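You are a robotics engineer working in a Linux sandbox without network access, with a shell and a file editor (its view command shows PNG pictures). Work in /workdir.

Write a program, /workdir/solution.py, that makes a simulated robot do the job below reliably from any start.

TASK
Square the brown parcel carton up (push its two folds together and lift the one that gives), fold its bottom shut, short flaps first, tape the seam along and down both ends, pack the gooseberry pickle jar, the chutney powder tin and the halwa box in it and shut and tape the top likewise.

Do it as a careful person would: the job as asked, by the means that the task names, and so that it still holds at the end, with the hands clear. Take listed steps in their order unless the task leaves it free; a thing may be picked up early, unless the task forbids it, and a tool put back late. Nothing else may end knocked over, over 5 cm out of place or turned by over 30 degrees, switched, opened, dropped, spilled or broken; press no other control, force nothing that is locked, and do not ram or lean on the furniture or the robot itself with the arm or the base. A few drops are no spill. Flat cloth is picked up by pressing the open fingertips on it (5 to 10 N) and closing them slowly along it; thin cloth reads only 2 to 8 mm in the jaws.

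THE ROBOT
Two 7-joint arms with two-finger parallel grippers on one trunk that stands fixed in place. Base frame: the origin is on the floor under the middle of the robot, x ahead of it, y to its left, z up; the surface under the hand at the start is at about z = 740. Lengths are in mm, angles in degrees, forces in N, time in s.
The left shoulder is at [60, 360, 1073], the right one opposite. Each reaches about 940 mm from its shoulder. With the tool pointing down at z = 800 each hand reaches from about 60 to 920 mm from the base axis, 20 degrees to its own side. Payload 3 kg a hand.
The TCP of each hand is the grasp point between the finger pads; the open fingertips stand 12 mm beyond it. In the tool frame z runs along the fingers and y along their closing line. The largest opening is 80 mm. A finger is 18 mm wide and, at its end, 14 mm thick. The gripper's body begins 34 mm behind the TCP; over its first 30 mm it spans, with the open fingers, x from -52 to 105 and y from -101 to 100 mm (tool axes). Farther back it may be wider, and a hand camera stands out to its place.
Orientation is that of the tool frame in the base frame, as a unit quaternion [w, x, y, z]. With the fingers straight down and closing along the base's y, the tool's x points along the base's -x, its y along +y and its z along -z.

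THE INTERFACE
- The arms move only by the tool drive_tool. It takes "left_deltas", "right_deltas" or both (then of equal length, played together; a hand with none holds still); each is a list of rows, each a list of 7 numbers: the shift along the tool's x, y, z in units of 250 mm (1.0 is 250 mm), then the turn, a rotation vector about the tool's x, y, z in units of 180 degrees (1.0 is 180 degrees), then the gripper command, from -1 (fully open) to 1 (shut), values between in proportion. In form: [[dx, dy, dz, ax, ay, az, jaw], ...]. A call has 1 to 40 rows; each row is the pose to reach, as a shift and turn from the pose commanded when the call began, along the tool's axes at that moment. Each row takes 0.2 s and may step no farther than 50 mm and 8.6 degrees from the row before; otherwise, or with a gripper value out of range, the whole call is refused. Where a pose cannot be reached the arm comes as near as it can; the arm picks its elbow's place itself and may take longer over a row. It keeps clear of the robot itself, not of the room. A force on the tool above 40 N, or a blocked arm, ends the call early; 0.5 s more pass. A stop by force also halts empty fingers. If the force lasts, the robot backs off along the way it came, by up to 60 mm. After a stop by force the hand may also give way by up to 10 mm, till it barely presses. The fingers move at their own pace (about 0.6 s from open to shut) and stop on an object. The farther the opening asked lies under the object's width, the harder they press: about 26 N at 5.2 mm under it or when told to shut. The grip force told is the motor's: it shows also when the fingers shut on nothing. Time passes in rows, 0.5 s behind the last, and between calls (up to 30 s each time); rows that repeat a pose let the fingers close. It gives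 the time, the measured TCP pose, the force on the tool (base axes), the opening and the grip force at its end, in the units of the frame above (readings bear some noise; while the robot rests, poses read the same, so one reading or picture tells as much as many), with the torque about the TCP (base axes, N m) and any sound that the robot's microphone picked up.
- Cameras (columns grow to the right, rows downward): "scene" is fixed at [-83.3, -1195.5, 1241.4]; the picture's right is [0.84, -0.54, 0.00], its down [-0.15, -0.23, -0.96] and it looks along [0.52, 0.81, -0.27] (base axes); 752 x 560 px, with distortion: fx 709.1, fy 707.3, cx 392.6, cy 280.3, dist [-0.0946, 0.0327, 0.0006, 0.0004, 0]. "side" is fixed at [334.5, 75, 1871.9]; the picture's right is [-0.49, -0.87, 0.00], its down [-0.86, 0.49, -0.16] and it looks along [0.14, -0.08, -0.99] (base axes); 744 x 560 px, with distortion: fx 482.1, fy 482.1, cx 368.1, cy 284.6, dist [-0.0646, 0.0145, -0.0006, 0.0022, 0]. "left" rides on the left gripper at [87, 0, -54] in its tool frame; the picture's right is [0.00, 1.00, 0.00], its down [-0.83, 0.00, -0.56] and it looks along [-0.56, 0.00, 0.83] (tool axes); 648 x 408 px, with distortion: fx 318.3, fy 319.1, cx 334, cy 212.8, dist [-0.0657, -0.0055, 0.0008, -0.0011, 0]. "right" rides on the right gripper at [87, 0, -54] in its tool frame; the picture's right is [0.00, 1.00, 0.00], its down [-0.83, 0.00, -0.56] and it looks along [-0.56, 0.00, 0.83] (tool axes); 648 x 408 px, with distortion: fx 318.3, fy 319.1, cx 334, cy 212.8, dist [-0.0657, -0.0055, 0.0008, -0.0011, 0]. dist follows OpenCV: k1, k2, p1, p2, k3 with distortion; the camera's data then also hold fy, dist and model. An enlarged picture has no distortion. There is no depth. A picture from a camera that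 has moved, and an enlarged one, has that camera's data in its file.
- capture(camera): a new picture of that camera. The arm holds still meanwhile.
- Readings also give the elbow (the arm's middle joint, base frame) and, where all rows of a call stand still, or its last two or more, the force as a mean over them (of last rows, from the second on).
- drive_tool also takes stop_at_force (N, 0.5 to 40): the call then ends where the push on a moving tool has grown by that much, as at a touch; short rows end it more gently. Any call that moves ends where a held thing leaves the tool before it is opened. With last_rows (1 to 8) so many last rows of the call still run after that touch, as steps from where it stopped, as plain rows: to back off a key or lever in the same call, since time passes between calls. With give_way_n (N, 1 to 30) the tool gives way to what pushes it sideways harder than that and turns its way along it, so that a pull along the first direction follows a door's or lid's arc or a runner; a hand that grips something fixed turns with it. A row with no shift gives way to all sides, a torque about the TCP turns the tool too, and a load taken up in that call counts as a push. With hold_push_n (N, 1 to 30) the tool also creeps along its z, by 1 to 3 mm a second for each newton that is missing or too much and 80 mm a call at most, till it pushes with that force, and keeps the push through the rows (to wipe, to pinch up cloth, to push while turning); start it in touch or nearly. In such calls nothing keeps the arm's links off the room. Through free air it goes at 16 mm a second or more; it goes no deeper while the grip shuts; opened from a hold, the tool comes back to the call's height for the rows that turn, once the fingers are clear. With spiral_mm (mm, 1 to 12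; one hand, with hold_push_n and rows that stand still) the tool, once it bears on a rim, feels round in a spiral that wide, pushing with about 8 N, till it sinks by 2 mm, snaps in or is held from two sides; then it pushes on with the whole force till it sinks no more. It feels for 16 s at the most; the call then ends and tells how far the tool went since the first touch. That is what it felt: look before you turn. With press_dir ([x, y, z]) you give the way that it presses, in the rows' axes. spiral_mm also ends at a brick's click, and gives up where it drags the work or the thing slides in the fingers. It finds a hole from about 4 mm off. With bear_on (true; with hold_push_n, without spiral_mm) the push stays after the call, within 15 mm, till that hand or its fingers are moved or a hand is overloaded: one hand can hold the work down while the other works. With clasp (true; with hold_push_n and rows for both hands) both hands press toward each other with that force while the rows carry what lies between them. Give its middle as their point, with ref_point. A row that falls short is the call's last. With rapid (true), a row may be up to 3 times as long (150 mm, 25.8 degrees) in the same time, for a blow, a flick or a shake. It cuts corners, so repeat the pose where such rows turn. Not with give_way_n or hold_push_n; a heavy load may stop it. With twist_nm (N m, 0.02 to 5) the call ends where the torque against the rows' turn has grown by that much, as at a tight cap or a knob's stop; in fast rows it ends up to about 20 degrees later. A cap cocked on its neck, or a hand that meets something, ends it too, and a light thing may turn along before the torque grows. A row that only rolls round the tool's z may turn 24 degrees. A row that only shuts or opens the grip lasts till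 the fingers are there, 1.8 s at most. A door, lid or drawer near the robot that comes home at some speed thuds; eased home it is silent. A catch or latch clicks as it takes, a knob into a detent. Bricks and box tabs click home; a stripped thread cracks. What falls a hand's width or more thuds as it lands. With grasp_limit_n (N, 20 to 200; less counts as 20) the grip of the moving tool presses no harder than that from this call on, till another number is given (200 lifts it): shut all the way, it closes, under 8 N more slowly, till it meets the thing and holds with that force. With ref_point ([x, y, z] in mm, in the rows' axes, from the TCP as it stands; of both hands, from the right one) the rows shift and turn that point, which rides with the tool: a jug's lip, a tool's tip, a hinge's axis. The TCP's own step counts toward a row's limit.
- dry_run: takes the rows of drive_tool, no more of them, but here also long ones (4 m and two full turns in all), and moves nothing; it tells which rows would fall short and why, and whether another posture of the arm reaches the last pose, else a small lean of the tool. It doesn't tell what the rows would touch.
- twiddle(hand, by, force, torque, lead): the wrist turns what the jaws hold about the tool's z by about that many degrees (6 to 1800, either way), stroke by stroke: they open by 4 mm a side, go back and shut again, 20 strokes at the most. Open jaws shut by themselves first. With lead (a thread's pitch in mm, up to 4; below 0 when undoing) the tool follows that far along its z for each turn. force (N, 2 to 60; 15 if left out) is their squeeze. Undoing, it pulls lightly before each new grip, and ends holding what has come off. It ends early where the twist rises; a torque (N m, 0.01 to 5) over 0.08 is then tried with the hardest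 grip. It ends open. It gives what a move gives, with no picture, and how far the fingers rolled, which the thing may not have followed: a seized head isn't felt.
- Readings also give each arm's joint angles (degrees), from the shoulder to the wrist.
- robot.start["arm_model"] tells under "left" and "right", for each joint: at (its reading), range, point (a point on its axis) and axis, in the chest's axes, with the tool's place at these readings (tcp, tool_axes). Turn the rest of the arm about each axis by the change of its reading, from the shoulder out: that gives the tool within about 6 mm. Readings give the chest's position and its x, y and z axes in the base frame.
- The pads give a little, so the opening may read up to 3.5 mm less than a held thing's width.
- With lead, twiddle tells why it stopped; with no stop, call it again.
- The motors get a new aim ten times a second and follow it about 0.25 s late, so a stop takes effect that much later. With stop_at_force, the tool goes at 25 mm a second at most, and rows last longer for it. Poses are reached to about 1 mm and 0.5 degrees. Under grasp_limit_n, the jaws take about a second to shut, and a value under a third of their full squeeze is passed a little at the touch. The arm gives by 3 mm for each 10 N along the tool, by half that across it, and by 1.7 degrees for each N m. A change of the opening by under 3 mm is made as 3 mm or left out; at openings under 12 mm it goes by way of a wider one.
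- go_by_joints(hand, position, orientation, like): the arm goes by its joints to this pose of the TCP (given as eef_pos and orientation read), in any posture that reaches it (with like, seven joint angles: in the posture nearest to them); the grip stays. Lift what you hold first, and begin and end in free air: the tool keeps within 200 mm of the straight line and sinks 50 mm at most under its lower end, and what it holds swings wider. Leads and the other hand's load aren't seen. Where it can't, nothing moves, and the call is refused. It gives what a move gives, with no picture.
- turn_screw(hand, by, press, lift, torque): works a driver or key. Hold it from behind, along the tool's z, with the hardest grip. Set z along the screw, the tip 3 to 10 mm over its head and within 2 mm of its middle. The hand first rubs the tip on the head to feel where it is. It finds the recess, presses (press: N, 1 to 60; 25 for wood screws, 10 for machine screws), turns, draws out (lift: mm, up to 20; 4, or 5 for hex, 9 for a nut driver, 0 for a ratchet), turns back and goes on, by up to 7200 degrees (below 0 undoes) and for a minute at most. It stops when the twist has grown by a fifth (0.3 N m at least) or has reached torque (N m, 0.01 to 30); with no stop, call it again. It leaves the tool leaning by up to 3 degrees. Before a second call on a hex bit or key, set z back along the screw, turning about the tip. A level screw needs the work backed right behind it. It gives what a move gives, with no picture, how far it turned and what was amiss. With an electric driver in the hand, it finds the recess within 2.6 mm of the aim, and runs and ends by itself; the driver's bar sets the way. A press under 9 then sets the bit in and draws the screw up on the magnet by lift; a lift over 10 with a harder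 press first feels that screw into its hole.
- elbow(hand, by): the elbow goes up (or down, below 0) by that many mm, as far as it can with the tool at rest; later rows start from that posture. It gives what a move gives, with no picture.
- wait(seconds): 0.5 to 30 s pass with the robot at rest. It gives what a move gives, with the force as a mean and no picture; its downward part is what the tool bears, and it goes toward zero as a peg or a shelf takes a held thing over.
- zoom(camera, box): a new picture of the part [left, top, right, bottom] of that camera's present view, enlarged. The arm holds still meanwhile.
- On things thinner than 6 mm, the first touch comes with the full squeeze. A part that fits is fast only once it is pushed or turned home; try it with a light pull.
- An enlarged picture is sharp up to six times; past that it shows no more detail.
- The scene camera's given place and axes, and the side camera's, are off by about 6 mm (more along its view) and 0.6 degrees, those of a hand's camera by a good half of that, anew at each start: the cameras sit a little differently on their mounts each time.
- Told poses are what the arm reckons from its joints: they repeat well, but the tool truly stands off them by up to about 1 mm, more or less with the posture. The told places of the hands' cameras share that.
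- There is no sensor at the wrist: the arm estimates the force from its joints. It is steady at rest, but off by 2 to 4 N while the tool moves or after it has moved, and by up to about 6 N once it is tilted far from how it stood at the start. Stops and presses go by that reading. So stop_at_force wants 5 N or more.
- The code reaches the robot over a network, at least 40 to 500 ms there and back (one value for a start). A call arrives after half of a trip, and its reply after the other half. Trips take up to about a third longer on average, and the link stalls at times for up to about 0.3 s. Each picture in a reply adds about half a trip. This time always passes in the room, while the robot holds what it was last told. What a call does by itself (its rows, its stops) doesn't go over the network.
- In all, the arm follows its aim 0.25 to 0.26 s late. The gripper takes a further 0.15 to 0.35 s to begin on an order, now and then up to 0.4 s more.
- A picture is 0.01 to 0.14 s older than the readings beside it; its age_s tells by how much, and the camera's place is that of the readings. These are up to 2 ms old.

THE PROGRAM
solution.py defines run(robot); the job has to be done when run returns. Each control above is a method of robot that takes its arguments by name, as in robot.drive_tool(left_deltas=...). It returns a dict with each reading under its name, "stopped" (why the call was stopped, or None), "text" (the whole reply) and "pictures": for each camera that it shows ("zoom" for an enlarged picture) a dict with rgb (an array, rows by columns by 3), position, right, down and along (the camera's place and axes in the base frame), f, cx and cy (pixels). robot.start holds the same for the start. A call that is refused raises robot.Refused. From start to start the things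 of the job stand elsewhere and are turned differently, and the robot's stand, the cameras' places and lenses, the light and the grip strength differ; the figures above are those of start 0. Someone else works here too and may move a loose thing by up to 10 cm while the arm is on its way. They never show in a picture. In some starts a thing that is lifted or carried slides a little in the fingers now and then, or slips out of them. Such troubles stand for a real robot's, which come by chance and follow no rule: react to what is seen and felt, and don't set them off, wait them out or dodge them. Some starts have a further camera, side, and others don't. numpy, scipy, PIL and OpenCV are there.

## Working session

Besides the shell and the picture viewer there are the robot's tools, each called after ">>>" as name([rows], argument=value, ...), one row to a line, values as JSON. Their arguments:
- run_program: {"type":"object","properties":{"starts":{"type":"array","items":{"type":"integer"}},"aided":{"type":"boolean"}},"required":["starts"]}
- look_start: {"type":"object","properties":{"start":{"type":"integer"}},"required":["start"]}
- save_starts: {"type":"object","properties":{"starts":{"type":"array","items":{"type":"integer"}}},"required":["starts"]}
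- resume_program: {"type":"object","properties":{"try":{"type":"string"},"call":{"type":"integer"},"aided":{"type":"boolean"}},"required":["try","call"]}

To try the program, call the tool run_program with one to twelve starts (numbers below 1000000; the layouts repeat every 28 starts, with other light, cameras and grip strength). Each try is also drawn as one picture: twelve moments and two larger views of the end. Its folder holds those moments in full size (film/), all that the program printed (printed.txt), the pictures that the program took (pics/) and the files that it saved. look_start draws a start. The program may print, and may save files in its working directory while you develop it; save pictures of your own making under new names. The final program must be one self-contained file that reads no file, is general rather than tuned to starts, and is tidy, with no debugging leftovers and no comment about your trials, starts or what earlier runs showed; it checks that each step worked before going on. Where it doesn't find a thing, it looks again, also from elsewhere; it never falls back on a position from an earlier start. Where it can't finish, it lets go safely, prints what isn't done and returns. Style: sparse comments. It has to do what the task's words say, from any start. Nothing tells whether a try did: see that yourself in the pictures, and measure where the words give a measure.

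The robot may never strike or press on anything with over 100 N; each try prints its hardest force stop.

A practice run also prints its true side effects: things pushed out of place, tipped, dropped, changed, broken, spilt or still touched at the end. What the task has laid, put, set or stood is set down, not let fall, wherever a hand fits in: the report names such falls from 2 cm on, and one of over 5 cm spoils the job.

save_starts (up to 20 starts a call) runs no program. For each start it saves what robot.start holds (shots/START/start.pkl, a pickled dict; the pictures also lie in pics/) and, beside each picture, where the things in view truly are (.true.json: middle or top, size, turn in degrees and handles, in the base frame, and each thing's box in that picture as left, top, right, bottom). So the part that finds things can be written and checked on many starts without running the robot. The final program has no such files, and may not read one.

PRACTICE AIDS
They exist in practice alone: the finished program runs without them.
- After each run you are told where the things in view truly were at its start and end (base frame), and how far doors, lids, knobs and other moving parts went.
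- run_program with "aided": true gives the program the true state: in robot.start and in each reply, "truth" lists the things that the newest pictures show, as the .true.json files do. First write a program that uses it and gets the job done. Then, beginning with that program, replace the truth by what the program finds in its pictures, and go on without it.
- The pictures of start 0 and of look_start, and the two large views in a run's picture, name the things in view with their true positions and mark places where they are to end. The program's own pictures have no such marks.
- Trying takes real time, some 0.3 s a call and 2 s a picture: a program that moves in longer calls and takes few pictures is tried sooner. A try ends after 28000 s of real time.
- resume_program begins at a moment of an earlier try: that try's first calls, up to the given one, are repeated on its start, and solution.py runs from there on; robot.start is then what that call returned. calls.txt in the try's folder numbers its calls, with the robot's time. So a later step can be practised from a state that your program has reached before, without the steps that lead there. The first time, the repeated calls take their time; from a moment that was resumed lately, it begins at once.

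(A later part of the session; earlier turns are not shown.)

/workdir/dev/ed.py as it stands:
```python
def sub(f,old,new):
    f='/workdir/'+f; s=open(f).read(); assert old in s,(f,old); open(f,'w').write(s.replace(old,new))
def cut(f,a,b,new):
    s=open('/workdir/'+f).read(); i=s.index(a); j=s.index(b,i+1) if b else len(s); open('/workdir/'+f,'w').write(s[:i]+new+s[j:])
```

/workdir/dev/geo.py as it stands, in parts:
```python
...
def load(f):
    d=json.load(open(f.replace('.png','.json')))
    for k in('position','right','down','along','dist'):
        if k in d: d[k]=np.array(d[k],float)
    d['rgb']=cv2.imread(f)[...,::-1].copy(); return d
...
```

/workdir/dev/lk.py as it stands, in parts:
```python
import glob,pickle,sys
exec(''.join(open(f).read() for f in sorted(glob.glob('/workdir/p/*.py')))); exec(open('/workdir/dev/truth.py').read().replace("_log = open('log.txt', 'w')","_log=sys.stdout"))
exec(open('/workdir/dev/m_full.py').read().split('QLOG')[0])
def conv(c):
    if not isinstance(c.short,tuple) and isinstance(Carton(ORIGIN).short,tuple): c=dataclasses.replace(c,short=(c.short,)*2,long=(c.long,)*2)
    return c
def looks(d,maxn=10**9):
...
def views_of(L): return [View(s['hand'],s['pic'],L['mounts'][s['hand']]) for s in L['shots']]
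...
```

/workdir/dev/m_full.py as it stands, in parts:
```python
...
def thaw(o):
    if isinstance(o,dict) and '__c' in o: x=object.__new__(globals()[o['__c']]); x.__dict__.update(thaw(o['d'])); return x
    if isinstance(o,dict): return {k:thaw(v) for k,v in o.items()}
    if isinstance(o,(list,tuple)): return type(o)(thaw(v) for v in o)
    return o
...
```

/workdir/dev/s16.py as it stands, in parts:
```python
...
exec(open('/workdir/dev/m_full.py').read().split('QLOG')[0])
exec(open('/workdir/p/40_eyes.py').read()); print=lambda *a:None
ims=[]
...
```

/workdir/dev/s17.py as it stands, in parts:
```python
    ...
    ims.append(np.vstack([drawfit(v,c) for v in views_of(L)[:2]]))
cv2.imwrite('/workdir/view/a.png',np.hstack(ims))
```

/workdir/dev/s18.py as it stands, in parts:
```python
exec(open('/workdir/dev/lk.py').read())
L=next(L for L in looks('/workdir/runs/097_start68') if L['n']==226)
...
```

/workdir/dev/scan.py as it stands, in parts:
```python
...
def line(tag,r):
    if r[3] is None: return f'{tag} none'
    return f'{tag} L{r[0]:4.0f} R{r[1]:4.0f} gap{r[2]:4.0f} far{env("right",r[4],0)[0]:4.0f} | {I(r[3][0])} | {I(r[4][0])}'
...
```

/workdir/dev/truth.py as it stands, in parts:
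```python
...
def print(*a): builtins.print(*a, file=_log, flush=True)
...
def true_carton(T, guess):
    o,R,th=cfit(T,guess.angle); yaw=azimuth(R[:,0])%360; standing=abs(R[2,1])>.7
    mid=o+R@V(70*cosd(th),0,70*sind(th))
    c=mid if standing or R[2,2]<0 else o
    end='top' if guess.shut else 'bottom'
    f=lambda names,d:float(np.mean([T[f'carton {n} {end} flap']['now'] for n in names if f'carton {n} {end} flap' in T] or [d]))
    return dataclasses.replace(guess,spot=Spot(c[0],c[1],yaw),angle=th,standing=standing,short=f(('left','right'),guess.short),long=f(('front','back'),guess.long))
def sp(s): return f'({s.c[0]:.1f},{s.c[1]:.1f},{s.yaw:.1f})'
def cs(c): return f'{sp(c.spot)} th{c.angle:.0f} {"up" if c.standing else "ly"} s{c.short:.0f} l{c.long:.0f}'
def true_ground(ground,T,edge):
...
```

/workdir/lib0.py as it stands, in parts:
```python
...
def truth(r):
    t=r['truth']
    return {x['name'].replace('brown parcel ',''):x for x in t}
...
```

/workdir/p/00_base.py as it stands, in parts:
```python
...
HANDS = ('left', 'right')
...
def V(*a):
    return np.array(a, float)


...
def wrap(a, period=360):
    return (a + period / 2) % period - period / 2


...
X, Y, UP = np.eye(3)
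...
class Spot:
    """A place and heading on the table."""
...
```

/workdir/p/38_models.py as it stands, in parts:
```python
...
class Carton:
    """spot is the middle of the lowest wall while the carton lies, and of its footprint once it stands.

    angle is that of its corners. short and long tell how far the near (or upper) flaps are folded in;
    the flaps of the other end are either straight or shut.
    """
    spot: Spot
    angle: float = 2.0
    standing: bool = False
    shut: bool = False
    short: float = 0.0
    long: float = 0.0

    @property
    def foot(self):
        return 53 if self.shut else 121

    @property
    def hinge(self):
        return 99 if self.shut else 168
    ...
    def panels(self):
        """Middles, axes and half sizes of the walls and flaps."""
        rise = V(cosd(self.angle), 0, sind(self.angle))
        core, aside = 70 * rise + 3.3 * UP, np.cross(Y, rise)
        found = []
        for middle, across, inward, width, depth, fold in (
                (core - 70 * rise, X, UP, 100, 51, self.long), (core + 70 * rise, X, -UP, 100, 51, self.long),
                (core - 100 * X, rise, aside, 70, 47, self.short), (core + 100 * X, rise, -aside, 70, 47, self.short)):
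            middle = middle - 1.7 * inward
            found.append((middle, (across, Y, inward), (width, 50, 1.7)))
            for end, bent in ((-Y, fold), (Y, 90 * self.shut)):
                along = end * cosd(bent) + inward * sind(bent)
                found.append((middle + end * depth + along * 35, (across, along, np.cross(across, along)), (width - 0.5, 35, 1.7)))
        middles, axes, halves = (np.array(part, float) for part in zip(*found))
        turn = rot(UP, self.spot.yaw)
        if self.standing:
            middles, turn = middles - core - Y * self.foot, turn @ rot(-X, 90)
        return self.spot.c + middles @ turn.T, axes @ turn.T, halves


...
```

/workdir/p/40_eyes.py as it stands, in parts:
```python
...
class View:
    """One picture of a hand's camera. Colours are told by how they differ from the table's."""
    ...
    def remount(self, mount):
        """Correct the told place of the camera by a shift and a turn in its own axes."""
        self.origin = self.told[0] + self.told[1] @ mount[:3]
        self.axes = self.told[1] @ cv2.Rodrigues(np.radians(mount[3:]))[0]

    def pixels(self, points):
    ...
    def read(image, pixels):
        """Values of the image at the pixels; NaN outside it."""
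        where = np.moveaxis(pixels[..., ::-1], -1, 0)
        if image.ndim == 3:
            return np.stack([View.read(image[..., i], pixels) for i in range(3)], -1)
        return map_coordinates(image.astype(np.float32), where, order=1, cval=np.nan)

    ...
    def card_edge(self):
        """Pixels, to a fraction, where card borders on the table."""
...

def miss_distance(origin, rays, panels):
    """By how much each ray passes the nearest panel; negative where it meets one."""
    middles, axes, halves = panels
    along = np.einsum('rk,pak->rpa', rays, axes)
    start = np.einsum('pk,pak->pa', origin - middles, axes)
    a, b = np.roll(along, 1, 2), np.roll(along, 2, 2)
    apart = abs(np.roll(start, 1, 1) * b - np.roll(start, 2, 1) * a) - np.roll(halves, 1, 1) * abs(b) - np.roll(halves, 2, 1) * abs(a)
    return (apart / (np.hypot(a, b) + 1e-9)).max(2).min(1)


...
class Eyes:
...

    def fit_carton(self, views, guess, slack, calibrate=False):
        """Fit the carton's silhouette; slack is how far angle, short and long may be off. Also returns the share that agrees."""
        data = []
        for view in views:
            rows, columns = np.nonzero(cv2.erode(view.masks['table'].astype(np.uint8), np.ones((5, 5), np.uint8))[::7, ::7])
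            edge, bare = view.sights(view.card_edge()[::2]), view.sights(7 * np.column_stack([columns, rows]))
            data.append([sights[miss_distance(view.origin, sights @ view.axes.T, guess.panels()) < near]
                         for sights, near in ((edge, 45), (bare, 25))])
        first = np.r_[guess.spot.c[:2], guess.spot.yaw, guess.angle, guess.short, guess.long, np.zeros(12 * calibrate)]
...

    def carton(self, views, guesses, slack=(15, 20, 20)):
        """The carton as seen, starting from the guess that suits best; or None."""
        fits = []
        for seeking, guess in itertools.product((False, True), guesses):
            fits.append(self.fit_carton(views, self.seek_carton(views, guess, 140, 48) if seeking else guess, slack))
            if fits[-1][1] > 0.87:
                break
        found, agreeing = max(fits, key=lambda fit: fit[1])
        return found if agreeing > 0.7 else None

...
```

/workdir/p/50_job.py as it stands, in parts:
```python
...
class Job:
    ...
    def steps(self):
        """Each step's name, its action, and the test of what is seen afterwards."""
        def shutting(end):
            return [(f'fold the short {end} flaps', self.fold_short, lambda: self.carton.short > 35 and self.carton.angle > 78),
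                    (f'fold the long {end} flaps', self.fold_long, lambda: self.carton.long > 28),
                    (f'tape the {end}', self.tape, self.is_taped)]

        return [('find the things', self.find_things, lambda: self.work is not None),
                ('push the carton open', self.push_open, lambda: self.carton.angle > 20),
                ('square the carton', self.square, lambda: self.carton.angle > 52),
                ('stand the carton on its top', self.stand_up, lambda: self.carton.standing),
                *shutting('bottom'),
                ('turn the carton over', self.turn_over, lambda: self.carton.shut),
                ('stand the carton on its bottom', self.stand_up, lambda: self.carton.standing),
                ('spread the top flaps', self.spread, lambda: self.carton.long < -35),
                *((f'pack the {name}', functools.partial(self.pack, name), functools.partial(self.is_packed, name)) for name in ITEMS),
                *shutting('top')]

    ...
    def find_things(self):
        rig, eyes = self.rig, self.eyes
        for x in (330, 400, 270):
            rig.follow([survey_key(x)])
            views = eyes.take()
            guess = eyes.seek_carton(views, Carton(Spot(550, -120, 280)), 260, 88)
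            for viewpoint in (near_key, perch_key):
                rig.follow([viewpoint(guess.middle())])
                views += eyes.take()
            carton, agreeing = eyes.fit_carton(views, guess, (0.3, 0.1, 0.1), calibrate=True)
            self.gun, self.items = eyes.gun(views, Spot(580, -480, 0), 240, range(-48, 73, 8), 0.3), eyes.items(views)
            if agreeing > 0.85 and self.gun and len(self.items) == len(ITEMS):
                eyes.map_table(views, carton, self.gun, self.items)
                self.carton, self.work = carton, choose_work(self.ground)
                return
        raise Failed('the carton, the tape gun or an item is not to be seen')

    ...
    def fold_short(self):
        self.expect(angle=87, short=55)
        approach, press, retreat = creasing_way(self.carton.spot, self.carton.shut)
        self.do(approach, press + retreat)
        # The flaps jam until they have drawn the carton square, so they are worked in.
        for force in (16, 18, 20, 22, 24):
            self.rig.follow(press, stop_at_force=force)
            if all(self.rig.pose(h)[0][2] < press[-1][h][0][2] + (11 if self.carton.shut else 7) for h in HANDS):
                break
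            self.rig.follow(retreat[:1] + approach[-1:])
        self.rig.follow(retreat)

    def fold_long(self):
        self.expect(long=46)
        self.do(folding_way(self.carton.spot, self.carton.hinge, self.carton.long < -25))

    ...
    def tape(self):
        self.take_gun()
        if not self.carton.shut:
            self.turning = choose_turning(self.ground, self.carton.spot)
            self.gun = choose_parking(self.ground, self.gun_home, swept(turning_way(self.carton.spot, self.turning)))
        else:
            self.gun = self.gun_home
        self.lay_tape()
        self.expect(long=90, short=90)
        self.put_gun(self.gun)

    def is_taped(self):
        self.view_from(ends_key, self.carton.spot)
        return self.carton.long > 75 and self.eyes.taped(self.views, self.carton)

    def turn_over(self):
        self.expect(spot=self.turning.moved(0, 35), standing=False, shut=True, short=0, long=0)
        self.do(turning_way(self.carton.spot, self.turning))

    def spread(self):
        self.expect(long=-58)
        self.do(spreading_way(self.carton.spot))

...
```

```bash
cd /workdir; export OMP_NUM_THREADS=1; cp -r p p_bak2; python3 - <<'E'
exec(open('dev/ed.py').read())
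f='p/38_models.py'
sub(f,"angle is that of its corners. short and long tell how far the near (or upper) flaps are folded in;","angle is that of its corners. short and long tell how far each of the near (or upper) flaps is folded in;")
sub(f,"    short: float = 0.0\n    long: float = 0.0","    short: tuple = (0, 0)\n    long: tuple = (0, 0)")
sub(f,"(core - 70 * rise, X, UP, 100, 51, self.long), (core + 70 * rise, X, -UP, 100, 51, self.long),","(core - 70 * rise, X, UP, 100, 51, self.long[0]), (core + 70 * rise, X, -UP, 100, 51, self.long[1]),")
sub(f,"(core - 100 * X, rise, aside, 70, 47, self.short), (core + 100 * X, rise, -aside, 70, 47, self.short)):","(core - 100 * X, rise, aside, 70, 47, self.short[0]), (core + 100 * X, rise, -aside, 70, 47, self.short[1])):")
sub(f,"(width - 0.5, 35, 1.7)","(width - NARROW, 35, 1.7)")
f='p/40_eyes.py'
cut(f,"    def fit_carton(","    def carton(self",'''    def fit_carton(self, views, guess, slack=(15, 20), calibrate=False):
        """Fit the carton's silhouette; slack is how far its corners and its flaps may be off. Also returns the share that agrees."""
        def carton(state):
            return dataclasses.replace(guess, spot=Spot(*state[:3]), angle=state[3], short=tuple(state[4:6]), long=tuple(state[6:8]))

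        def near(state, edge, bare):
            """The sights of card edges and of bare table that pass within these distances."""
            return [[sights[miss_distance(view.origin, sights @ view.axes.T, carton(state).panels()) < reach]
                     for sights, reach in zip(view.evidence, (edge, bare))] for view in views]

        def misses(state, data):
            panels, edges, bare = carton(state).panels(), [], []
            for view, sights in zip(views, data):
                if calibrate:
                    view.remount(state[8:].reshape(2, 6)[HANDS.index(view.hand)])
                edges.append(miss_distance(view.origin, sights[0] @ view.axes.T, panels))
                bare.append(np.minimum(miss_distance(view.origin, sights[1] @ view.axes.T, panels), 0))
            return np.concatenate(edges), np.concatenate(bare)

        def refined(state, scale, data):
            def costs(state):
                miss = np.concatenate(misses(state, data))
                return np.r_[scale * np.sign(miss) * np.sqrt(np.log1p((miss / scale) ** 2)), 4 * (state - likely) / spread]

            return least_squares(costs, state, x_scale=np.minimum(spread, 2), max_nfev=15).x

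        def support(state, data):
            edges, bare = misses(state, data)
            return np.maximum(1 - (edges / 5) ** 2, -1.0 * (edges < 0)).sum() - 2 * (bare < -4).sum()

        likely = np.r_[guess.spot.c[:2], guess.spot.yaw, guess.angle, guess.short, guess.long, np.zeros(12 * calibrate)]
        spread = np.r_[100, 100, 30, slack[0], [slack[1]] * 4, np.tile([2.5, 2.5, 2.5, 0.25, 0.25, 0.25], 2 * calibrate)]
        state = refined(likely, 6, near(likely, 45, 25))
        # A flap may stand at any angle.
        for flap in range(4, 8) if guess.standing else ():
            data, trials = near(state, 75, 75), np.tile(state, (32, 1))
            trials[:, flap] = np.r_[state[flap], likely[flap], -82:93:6]
            state = max(trials, key=lambda trial: support(trial, data) - min(12, 0.4 * abs(trial[flap] - likely[flap])))
            likely[flap] = state[flap]
        state = refined(state, 1.5, near(state, 15, 15))
        edges, bare = misses(state, near(state, 12, 0))
        if calibrate:
            self.mounts = dict(zip(HANDS, state[8:].reshape(2, 6)))
        good = (abs(edges) < 3).sum()
        return carton(state), float(good / max(len(edges) + 3 * (bare < -4).sum(), 60))

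''')
sub(f,"def carton(self, views, guesses, slack=(15, 20, 20)):","def carton(self, views, guesses):")
sub(f,"if seeking else guess, slack))","if seeking else guess))")
sub(f,'''

def miss_distance(''','''
    @functools.cached_property
    def evidence(self):
        """Sights of the card's edges and of the bare table."""
        rows, columns = np.nonzero(cv2.erode(self.masks['table'].astype(np.uint8), np.ones((5, 5), np.uint8))[::7, ::7])
        return self.sights(self.card_edge()[::2]), self.sights(7 * np.column_stack([columns, rows]))


def miss_distance(''')
f='p/50_job.py'
sub(f,"(0.3, 0.1, 0.1), calibrate","(0.3, 0.1), calibrate")
sub(f,"self.carton.short > 35","min(self.carton.short) > 35")
sub(f,"self.carton.long > 28","min(self.carton.long) > 28")
sub(f,"self.carton.long < -35","max(self.carton.long) < -35")
sub(f,"self.carton.long < -25","self.carton.long")
sub(f,"self.carton.long > 75","min(self.carton.long) > 75")
sub(f,"short=55)","short=(55, 55))"); sub(f,"long=46)","long=(46, 46))"); sub(f,"long=90, short=90","short=(90, 90), long=(90, 90)"); sub(f,"short=0, long=0","short=(0, 0), long=(0, 0)"); sub(f,"long=-58","long=(-58, -58)")
f='dev/truth.py'
sub(f,"f=lambda names,d:float(np.mean([T[f'carton {n} {end} flap']['now'] for n in names if f'carton {n} {end} flap' in T] or [d]))","f=lambda names,d:tuple(T.get(f'carton {n} {end} flap',{'now':np.nan})['now'] for n in names)")
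sub(f,"s{c.short:.0f} l{c.long:.0f}'","s{c.short[0]:.0f}/{c.short[1]:.0f} l{c.long[0]:.0f}/{c.long[1]:.0f}'")
E
cat > dev/s19.py <<'E'
exec(open('/workdir/dev/lk.py').read())
from multiprocessing import Pool
NARROW=float(sys.argv[1]); ONLY=eval(sys.argv[2]) if len(sys.argv)>2 else None
def one(d):
    out=[]
    for L in looks(d,{'57':310,'68':250,'77':400}.get(d[-2:],9999)):
        if ONLY and L['step'] not in ONLY: continue
        e=Eyes(None,None); fits=[]; f0=e.fit_carton
        e.fit_carton=lambda *a,**k:(fits.append(f0(*a,**k)),fits[-1])[1]
        t0=time.time(); e.carton(views_of(L),L['guesses']); c,q=max(fits,key=lambda f:f[1]); o,oq=max(L['old'],key=lambda f:f[1])
        try: t=true_carton(L['T'],c)
        except Exception: continue
        D=lambda c:V((c.spot.c-t.spot.c)@t.spot.e,(c.spot.c-t.spot.c)@t.spot.n,wrap(c.spot.yaw-t.spot.yaw))
        out.append(dict(run=L['run'],n=L['n'],step=L['step'],q=q,oq=oq,e=D(c),oe=D(o),c=cs(c),t=cs(t)[cs(t).index(' '):],fl=V(*c.short,*c.long),tf=V(*t.short,*t.long),dt=time.time()-t0,k=len(fits)))
    return out
with Pool(2) as p: R=sum(p.map(one,sorted(glob.glob('/workdir/runs/097_*'))),[])
pickle.dump(R,open('/tmp/R.pkl','wb'))
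for s in sorted({r['step'] for r in R}):
    X=[r for r in R if r['step']==s]; m=lambda k,f=np.median:f([r[k] for r in X],axis=0)
    print(s,len(X),'q%.2f %.2f old %.2f'%(m('q'),m('q',np.min),m('oq')),'e',m('e'),m('e',np.std),'old',m('oe'),m('oe',np.std),'dt%.1f'%m('dt',np.mean))
for r in R:
    if r['q']<.85 or abs(r['e']).max()>4 or np.nanmax(np.r_[0,abs(np.minimum(r['fl'],50)-np.minimum(r['tf'],50))])>14: print(r['run'],r['n'],r['step'],'q%.2f'%r['q'],r['e'],r['c'][r['c'].index(' '):],'|',r['t'])
E
time python3 dev/s19.py 0.5 "(3,4,9,11)";  python3 dev/s19.py 2.5 "(3,4,9,11)"
```

```text
3 20 q0.95 0.91 old 0.95 e [ 0.9 -0.1  0.3] [1.5 1.2 0.3] old [0.7 0.1 0.3] [1.4 1.3 0.4] dt0.7
4 12 q0.94 0.91 old 0.95 e [ 0.1 -0.1  0.4] [1.1 1.1 0.3] old [ 0.2 -0.2  0.5] [1.2 1.1 0.4] dt0.7
9 12 q0.95 0.80 old 0.94 e [ 0.2 -1.3  0.3] [1.4 1.2 0.1] old [ 0.5 -1.3  0.4] [1.4 1.1 0.2] dt0.8
11 13 q0.94 0.80 old 0.94 e [ 0.5 -1.2  0.4] [1.4 1.1 0.2] old [ 0.5 -1.3  0.4] [1.4 1.2 0.2] dt0.8
57 182 9 q0.80 [2.3 1.3 0.1]  th92 up s-2/-3 l-57/-59 |  th87 up s1/0 l-60/-56
57 218 11 q0.80 [2.2 1.2 0. ]  th92 up s-1/-3 l-57/-58 |  th87 up s2/0 l-60/-56
81 52 3 q0.97 [-0.  -1.6 -0.2]  th69 ly s2/6 l3/14 |  th69 ly s0/-0 lnan/0
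3 20 q0.98 0.94 old 0.95 e [ 0.6 -0.1  0.1] [1.5 1.2 0.2] old [0.7 0.1 0.3] [1.4 1.3 0.4] dt0.6
4 12 q0.95 0.93 old 0.95 e [ 0.1 -0.2  0.3] [1.1 1.1 0.3] old [ 0.2 -0.2  0.5] [1.2 1.1 0.4] dt0.6
9 12 q0.98 0.84 old 0.94 e [ 0.9 -1.2  0.2] [1.5 1.1 0.2] old [ 0.5 -1.3  0.4] [1.4 1.1 0.2] dt0.8
11 13 q0.99 0.85 old 0.94 e [ 1.  -1.   0.2] [1.4 1.  0.2] old [ 0.5 -1.3  0.4] [1.4 1.2 0.2] dt0.8
57 182 9 q0.84 [ 3.6  1.3 -0.2]  th92 up s-2/-2 l-57/-59 |  th87 up s1/0 l-60/-56
81 52 3 q0.98 [-0.4 -1.7 -0.1]  th68 ly s0/1 l-0/18 |  th69 ly s0/-0 lnan/0
real	0m23.133s
user	0m41.881s
sys	0m0.577s
```

```bash
cd /workdir; export OMP_NUM_THREADS=1; python3 dev/s19.py 2.5; python3 dev/s19.py 1.7 | head -16
```

```text
1 11 q0.99 0.95 old 0.98 e [-0.2 -1.7 -0. ] [1.1 1.3 0.1] old [ 0.5 -1.9 -0.1] [1.  1.4 0.1] dt0.4
2 16 q0.97 0.93 old 0.96 e [-0.5 -1.1 -0.1] [1.2 1.2 0.1] old [ 0.  -1.2 -0.1] [1.2 1.3 0.1] dt0.4
3 20 q0.98 0.94 old 0.95 e [ 0.6 -0.1  0.1] [1.5 1.2 0.2] old [0.7 0.1 0.3] [1.4 1.3 0.4] dt0.6
4 12 q0.95 0.93 old 0.95 e [ 0.1 -0.2  0.3] [1.1 1.1 0.3] old [ 0.2 -0.2  0.5] [1.2 1.1 0.4] dt0.7
5 12 q0.95 0.92 old 0.93 e [ 0.1 -1.   0.4] [1.2 1.  0.2] old [ 0.  -0.9  0.5] [1.1 1.  0.2] dt0.7
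6 13 q0.97 0.94 old 0.97 e [ 0.3 -0.9  0.3] [1.1 1.  0.2] old [ 0.3 -0.9  0.4] [1.1 1.  0.2] dt0.6
7 12 q0.98 0.85 old 0.98 e [ 2.9 -1.9  0. ] [1.  1.1 0.1] old [ 2.8 -2.  -0. ] [1.  1.1 0.1] dt0.5
8 12 q0.99 0.94 old 0.98 e [ 0.3 -1.2  0.2] [1.3 1.  0.2] old [ 0.2 -0.7  0.2] [1.4 1.  0.2] dt0.6
9 12 q0.98 0.84 old 0.94 e [ 0.9 -1.2  0.2] [1.5 1.1 0.2] old [ 0.5 -1.3  0.4] [1.4 1.1 0.2] dt0.8
10 13 q0.98 0.83 old 0.94 e [ 0.7 -1.6  0.2] [1.4 1.1 0.2] old [ 0.4 -1.5  0.3] [1.4 1.3 0.2] dt0.8
11 13 q0.99 0.85 old 0.94 e [ 1.  -1.   0.2] [1.4 1.  0.2] old [ 0.5 -1.3  0.4] [1.4 1.2 0.2] dt0.8
12 12 q0.99 0.87 old 0.95 e [ 0.9 -1.3  0.1] [1.5 1.1 0.2] old [ 0.2 -1.3  0.3] [1.5 1.2 0.2] dt0.8
13 12 q0.92 0.88 old 0.89 e [ 0.9 -1.   0.2] [1.3 1.3 0.3] old [ 0.5 -1.3  0.1] [1.4 1.3 0.2] dt0.6
14 13 q0.97 0.82 old 0.94 e [ 0.3 -0.6  0.1] [3.9 1.  0.2] old [ 0.3 -0.7  0.2] [3.9 1.  0.2] dt0.9
15 12 q0.94 0.88 old 0.94 e [ 1.1 -0.9  0.3] [1.5 1.4 0.9] old [ 1.2 -0.9  0.3] [1.5 1.4 0.9] dt0.7
56 72 2 q0.95 [-0.4 -1.9 -0.1]  th62 ly s-1/-17 l3/-2 |  th63 ly s-1/0 lnan/0
57 54 1 q0.98 [ 2.  -1.8  0.1]  th35 ly s-0/-14 l1/0 |  th34 ly s0/-0 lnan/0
57 161 7 q0.97 [ 5.6 -1.3  0. ]  th93 ly s1/4 l3/-0 |  th87 ly s1/0 l-0/nan
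57 182 9 q0.84 [ 3.6  1.3 -0.2]  th92 up s-2/-2 l-57/-59 |  th87 up s1/0 l-60/-56
57 200 10 q0.83 [ 3.3  0.9 -0. ]  th92 up s-2/-2 l-57/-59 |  th87 up s1/0 l-60/-56
57 309 15 q0.94 [ 1.8  2.3 -3. ]  th92 up s82/82 l1/-39 |  th92 up snan/58 l-38/1
59 43 1 q0.96 [-1.2 -2.3 -0.1]  th35 ly s0/-39 l3/1 |  th34 ly s0/-0 lnan/0
62 89 2 q0.93 [-0.9  0.7  0.2]  th34 ly s-0/-49 l-2/-20 |  th34 ly s0/nan lnan/-1
62 99 2 q0.99 [-1.4  0.5 -0.1]  th33 ly s1/-16 l-1/-2 |  th33 ly s0/1 lnan/-1
68 226 13 q0.97 [ 2.  -1.  -0.3]  th92 up s-44/35 l-57/-54 |  th87 up s-43/54 l-54/-55
68 245 14 q0.82 [-14.   -0.6   0.5]  th101 up s-25/102 l38/36 |  th87 up s-42/88 l46/44
77 26 1 q0.98 [-0.6 -2.4 -0.1]  th34 ly s0/-27 l0/1 |  th34 ly s0/-0 lnan/0
77 345 15 q0.99 [ 2.1 -2.2  0.2]  th93 up s85/85 l28/41 |  th87 up s88/88 l43/27
77 399 15 q0.98 [ 4.2 -1.   0.2]  th92 up s25/26 l65/78 |  th87 up s90/90 l90/90
81 52 3 q0.98 [-0.4 -1.7 -0.1]  th68 ly s0/1 l-0/18 |  th69 ly s0/-0 lnan/0
82 254 14 q0.99 [-1.2  0.3  0.4]  th92 up s85/32 l42/46 |  th87 up s88/88 l44/38
1 11 q0.98 0.95 old 0.98 e [-0.  -1.8 -0. ] [1.1 1.4 0.1] old [ 0.5 -1.9 -0.1] [1.  1.4 0.1] dt0.4
2 16 q0.97 0.94 old 0.96 e [-0.3 -1.1 -0.1] [1.2 1.2 0.1] old [ 0.  -1.2 -0.1] [1.2 1.3 0.1] dt0.4
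3 20 q0.97 0.94 old 0.95 e [ 0.9 -0.   0.2] [1.5 1.2 0.3] old [0.7 0.1 0.3] [1.4 1.3 0.4] dt0.6
4 12 q0.95 0.92 old 0.95 e [ 0.1 -0.1  0.3] [1.1 1.1 0.3] old [ 0.2 -0.2  0.5] [1.2 1.1 0.4] dt0.7
5 12 q0.95 0.92 old 0.93 e [ 0.  -1.   0.4] [1.2 1.  0.2] old [ 0.  -0.9  0.5] [1.1 1.  0.2] dt0.7
6 13 q0.97 0.93 old 0.97 e [ 0.2 -0.9  0.3] [1.1 1.  0.2] old [ 0.3 -0.9  0.4] [1.1 1.  0.2] dt0.6
7 12 q0.98 0.85 old 0.98 e [ 2.8 -1.9  0. ] [1.1 1.1 0.1] old [ 2.8 -2.  -0. ] [1.  1.1 0.1] dt0.5
8 12 q0.98 0.94 old 0.98 e [ 0.3 -1.2  0.2] [1.3 1.  0.2] old [ 0.2 -0.7  0.2] [1.4 1.  0.2] dt0.6
9 12 q0.98 0.83 old 0.94 e [ 0.7 -1.3  0.3] [1.4 1.2 0.2] old [ 0.5 -1.3  0.4] [1.4 1.1 0.2] dt0.8
10 13 q0.98 0.82 old 0.94 e [ 0.8 -1.7  0.2] [1.4 1.2 0.2] old [ 0.4 -1.5  0.3] [1.4 1.3 0.2] dt0.8
11 13 q0.99 0.85 old 0.94 e [ 0.8 -1.1  0.3] [1.4 1.  0.2] old [ 0.5 -1.3  0.4] [1.4 1.2 0.2] dt0.8
12 12 q0.99 0.86 old 0.95 e [ 0.8 -1.4  0.2] [1.5 1.1 0.2] old [ 0.2 -1.3  0.3] [1.5 1.2 0.2] dt0.8
13 12 q0.92 0.85 old 0.89 e [ 0.9 -1.   0.2] [1.4 1.2 0.2] old [ 0.5 -1.3  0.1] [1.4 1.3 0.2] dt0.8
14 13 q0.97 0.81 old 0.94 e [ 0.1 -0.7  0.2] [3.9 1.  0.2] old [ 0.3 -0.7  0.2] [3.9 1.  0.2] dt0.8
15 12 q0.95 0.87 old 0.94 e [ 1.1 -0.9  0.3] [1.5 1.4 0.9] old [ 1.2 -0.9  0.3] [1.5 1.4 1. ] dt0.7
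56 72 2 q0.95 [-0.1 -1.9 -0.1]  th62 ly s-0/-17 l4/-2 |  th63 ly s-1/0 lnan/0<string>:21: RuntimeWarning: Mean of empty slice.
numpy/_core/_methods.py:144: RuntimeWarning: invalid value encountered in scalar divide
  ret = ret.dtype.type(ret / rcount)
<string>:21: RuntimeWarning: Mean of empty slice.
numpy/_core/_methods.py:144: RuntimeWarning: invalid value encountered in scalar divide
  ret = ret.dtype.type(ret / rcount)
Traceback (most recent call last):
  File "/workdir/dev/s19.py", line 22, in <module>
    if r['q']<.85 or abs(r['e']).max()>4 or np.nanmax(np.r_[0,abs(np.minimum(r['fl'],50)-np.minimum(r['tf'],50))])>14: print(r['run'],r['n'],r['step'],'q%.2f'%r['q'],r['e'],r['c'][r['c'].index(' '):],'|',r['t'])
                                                                                                                       ~~~~~^^^^^^^^^^^^^^^^^^^^^^^^^^^^^^^^^^^^^^^^^^^^^^^^^^^^^^^^^^^^^^^^^^^^^^^^^^^^^^^^^^^^^^^
  File "<string>", line 7, in print
BrokenPipeError: [Errno 32] Broken pipe
Exception ignored on flushing sys.stdout:
BrokenPipeError: [Errno 32] Broken pipe
```

```bash
cd /workdir; grep -l "left the tool" runs/*/log.txt runs/*/printed.txt 2>/dev/null | head -20; grep -h -B1 -A3 "drive.*left the tool" runs/097_start56/log.txt runs/097_start61/log.txt | cut -c1-200; python3 - <<'E'
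import glob,re
for d in sorted(glob.glob('/workdir/runs/097_*')):
    L=open(d+'/log.txt').read()
    out=[]
    for part in L.split('\nhold ')[1:]:
        n=int(re.findall(r'#(\d+)',L[:L.index(part)])[-1]); part=part.split('\n== ')[0]
        out.append(' '.join(f"{int(m[0])-n}({m[1]}){m[2].count('rip')}{'S' if 'snap' in m[2] else ''}" for m in re.findall(r'#(\d+) t\d+ drive +(\d+) .*heard:(.*)',part)))
    print(d[-2:],' || '.join(out)[:330])
E
```

```text
runs/045_start21/log.txt
runs/072_start21/log.txt
runs/078_start21/log.txt
runs/079_start21/log.txt
runs/081_start21/log.txt
runs/088_start36/log.txt
runs/097_start56/log.txt
runs/097_start60/log.txt
runs/097_start61/log.txt
runs/097_start77/log.txt
  #260 gun (485.3,-457.7,15.9) (-2.1,-1.2,-0.1)
   #262 t629 drive  17 L[ 1.3  0.9 -0.3] 29 R[ 1.8  1.5 -0.8] 0 heard: thud stopped in row 11 (right hand): the held thing left the tool; the commanded pose is now th
Interrupted: stopped in row 11 (right hand): the held thing left the tool; the commanded pose is now the measured one
   #268 MOVED blue tape  by[-23. -44.   0.] to[ 464. -500.  769.] [740.0, 798.0]
gun 0.7941194176673889 0.9512195121951219
--
  #100 gun (580.8,-391.0,8.8) (-0.4,-0.9,-0.2)
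   #102 t278 drive  17 L[-0.3 -0.4  0.4] 30 R[-1.1  0.   1.4] 0  stopped in row 7 (right hand): the held thing left the tool; the commanded pose is now the
Interrupted: stopped in row 7 (right hand): the held thing left the tool; the commanded pose is now the measured one
   #108 MOVED blue tape  by[ 6. -8.  0.] to[ 587. -398.  769.] [740.0, 798.0]
gun 0.7713703513145447 0.9322033898305084
56 4(3)1 6(3)1 8(3)1 10(8)2 12(40)5 14(3)1 18(6)1 19(15)0S || 4(3)1 7(2)0S 8(3)1 10(3)1 12(9)2 14(40)5 17(3)1 18(7)1 19(6)1 20(15)0S
57 4(3)1 7(2)0S 8(3)1 10(3)1 12(8)2 14(40)5 16(3)1 17(6)1 18(7)1 19(15)0S || 
59 4(3)1 7(2)0S 8(4)1 10(3)1 12(9)2 14(40)5 17(3)1 18(7)1 20(3)1 21(15)0S || 4(3)1 7(2)0S 8(3)1 10(3)1 12(9)1 13(10)1 14(40)5 17(3)1 18(6)1 19(7)1 20(15)0S
60 4(3)1 7(2)0S 8(4)1 10(3)1 12(9)2 14(40)5 17(3)1 18(6)1 19(7)1 20(15)0S || 4(3)1 7(2)0S 8(3)1 10(3)1 12(9)1 14(40)5 17(3)1 18(7)1 19(6)1 20(16)0S
61 4(3)1 7(2)0S 8(3)1 10(3)1 12(8)1 14(40)5 17(3)1 19(3)1 20(7)1 21(15)0S || 4(4)1 7(2)0S 8(3)1 10(3)1 12(8)1 14(40)5 17(3)1 18(7)1 19(6)1 20(15)0S
62 4(3)1 6(4)1 8(3)1 10(9)2 12(40)5 16(3)1 17(7)1 18(6)1 19(15)0S || 4(3)1 7(2)0S 8(3)1 10(3)1 12(9)2 14(40)5 15(30)1 19(7)1 20(7)1 21(15)0S
63 4(3)1 7(2)0S 8(3)1 10(3)1 12(8)1 14(40)5 16(3)1 17(6)1 18(7)1 19(15)0S || 4(3)1 7(2)0S 8(3)1 10(3)1 12(8)2 14(40)5 16(3)1 17(6)1 18(6)1 19(15)0S
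68 4(3)1 7(2)0S 8(3)1 10(3)1 12(9)1 13(10)1 14(40)5 16(3)1 20(7)1 21(15)0S ||  || 4(3)1 7(2)0S 8(3)1 10(3)1 11(5)1 14(40)0S
69 4(3)1 6(3)1 8(3)1 10(9)2 12(40)5 15(3)1 16(7)1 17(7)1 18(15)0S || 4(3)1 7(2)0S 8(3)1 10(3)1 12(9)2 13(10)1 14(40)5 16(3)1 17(6)1 18(6)1 19(15)0S
77  || 4(3)1 7(2)0S 8(3)1 10(3)1 12(9)1 14(40)5 18(3)1 19(6)1 20(7)1 21(15)0S ||  || 4(3)1 6(3)1 8(3)1 10(8)1 11(10)1 12(40)5 17(5)0S
81 4(4)1 6(3)1 8(3)1 10(9)1 12(40)5 17(7)1 18(6)1 19(15)0S || 4(3)1 7(2)0S 8(3)1 10(4)1 12(9)1 14(40)5 19(3)1 20(6)1 21(6)1 22(16)0S
82 4(3)1 7(2)0S 8(4)1 10(3)1 12(8)1 14(40)5 16(3)1 17(6)1 18(6)1 19(15)0S || 4(3)1 7(2)0S 8(3)1 10(3)1 12(9)2 14(40)5 17(3)1 18(6)1 19(6)1 20(15)0S
```

```bash
cd /workdir; export OMP_NUM_THREADS=1; cat > dev/s20.py <<'E'
exec(open('/workdir/dev/lk.py').read())
rows=[]
for d in sys.argv[1:]:
    sh=pickle.load(open(f'/workdir/runs/{d}/shots2.pkl','rb')); row=[]
    for i,s in enumerate(sh):
        if 'fits' in s and i+2<len(sh):
            g,c,q,nv,m=max(thaw(s['fits']),key=lambda f:f[2]); c=conv(c)
            if c.standing and min(c.long)>75 and 'fits' not in sh[i+2] and sh[i+2]['n']-s['n']<12:
                b=c.spot; top=c.hinge+6
                for side,x in zip((-1,1),sh[i+1:i+3]):
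                    v=View(x['hand'],x['pic'],m[x['hand']]); N,D=np.meshgrid(np.arange(-55,55,.5),np.arange(-40,80,.5))
                    P=b.c+b.n*N[...,None]+b.e*(side*(104+np.minimum(D,0)))[...,None]+UP*(top-np.maximum(D,0))[...,None]
                    im=np.nan_to_num(v.read(v.rgb,v.pixels(P))); im=np.clip(im*(150/np.median(im[100:,:,0]))**.7,0,255).astype(np.uint8)[...,::-1].copy()
                    for k in range(0,80,10): cv2.line(im,(0,80+2*k),(8 if k%50 else 20,80+2*k),(255,255,255))
                    cv2.putText(im,d[-2:]+(' top' if c.shut else ' bot')+' NF'[1+(side>0)],(4,16),0,.5,(255,255,255)); row.append(im)
    row+=[np.zeros((240,220,3),np.uint8)]*4; rows.append(np.hstack(row[:4]))
rows+=[rows[0]*0]*(len(rows)%2)
cv2.imwrite('/workdir/view/a.png',np.vstack([np.hstack(rows[i:i+2]) for i in range(0,len(rows),2)]))
E
python3 dev/s20.py 097_start{56,59,62,69,81,63}
```

```text
(no output)
```

View /workdir/view/a.png

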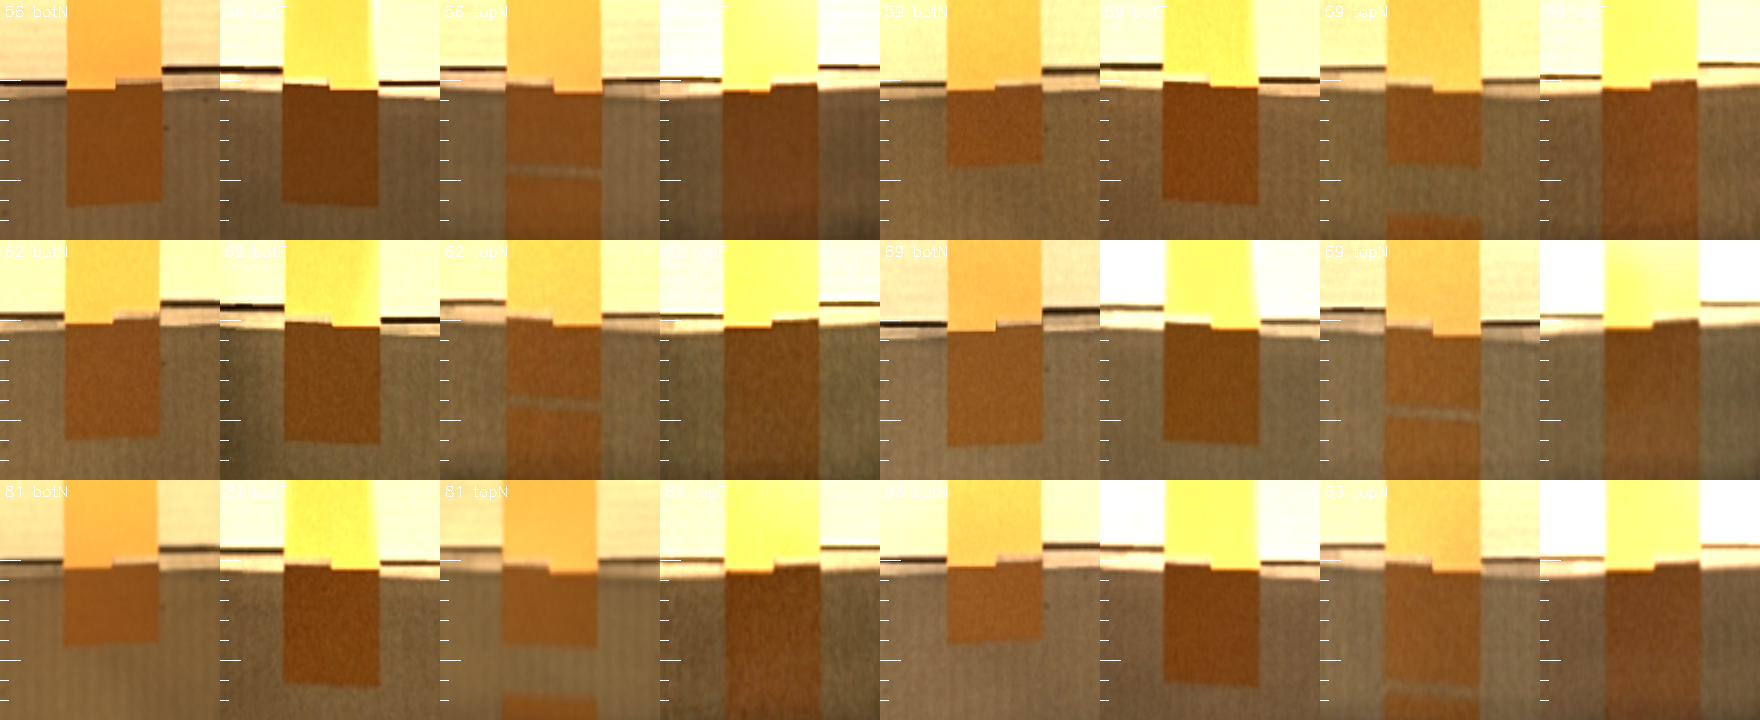

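```bash
cd /workdir; for r in 045_start21 072_start21 078_start21 079_start21 081_start21 088_start36 097_start60; do echo $r; awk '/^==/{s=$0} /drive.*left the tool/{print s; print; c=4; next} c>0{if($0~/MOVED|fit/){print;c--}}' runs/$r/log.txt | cut -c1-170 | head -4; done
```

```text
045_start21
072_start21
== 7 tape the bottom #58 t0 real0
   #64 t193 drive  37 L[-1.4  0.1 -0.3] 30 R[ 0.8  0.1 -2. ] 0  stopped in row 28 (right hand): the held thing left the tool; the commanded pose is now th
078_start21
== 7 tape the bottom #58 t0 real0
   #64 t192 drive  17 L[-0.3  0.4 -0.1] 30 R[ 0.5  0.8 -0.1] 0  stopped in row 8 (right hand): the held thing left the tool; the commanded pose is now the
== 7 tape the bottom #58 t0 real0
   #71 t207 drive  17 L[ 2.1 -0.6  0.5] 30 R[-0.3  0.6 -0.6] 0  stopped in row 10 (right hand): the held thing left the tool; the commanded pose is now th
079_start21
081_start21
== 7 tape the bottom #58 t0 real0
   #64 t192 drive  17 L[0.2 0.5 0. ] 30 R[-0.9  2.7 -1.7] 0 heard: thud stopped in row 11 (right hand): the held thing left the tool; the commanded pose is now th
== 7 tape the bottom #58 t0 real0
   #96 t253 drive  3 L[-0.1  0.   7.4] 56 R[ 0.   1.5 -1.1] 0 heard: snap, thud stopped in row 3 (right hand): the held thing left the tool; the commanded pose is now the
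088_start36
== 11 pack the gooseberry pickle jar #299 t794 real1140
   #310 t817 drive  24 L[-0.4  1.5  0.4] 33 R[-0.4  0.4 -0.7] 50  stopped in row 4 (left hand): the held thing left the tool; the commanded pose is now the 
  #317 fit (538.2,-86.8,229.6) th92 up s1 l-56 q0.93 from(-0.0,0.1,0.1) err(-1.1,-1.4,0.4) true th87 up bt=-56 ft=-54 lt=-1 rt=1
== 11 pack the gooseberry pickle jar #299 t794 real1140
097_start60
== 11 pack the gooseberry pickle jar #175 t434 real653
   #186 t455 drive  22 L[-0.8  0.2  0.2] 44 R[-0.2 -0.6  0.6] 50  stopped in row 5 (left hand): the held thing left the tool; the commanded pose is now the 
   #192 MOVED gooseberry by[-7.  9.  0.] to[480. 158. 782.] [748.0, 816.0]
  #193 fit (528.3,-108.9,230.1) th92 up s0 l-57 q0.95 from(-0.0,0.0,-0.1) err(1.2,-1.6,0.5) true th87 up bt=-56 ft=-54 lt=-0 rt=0
```

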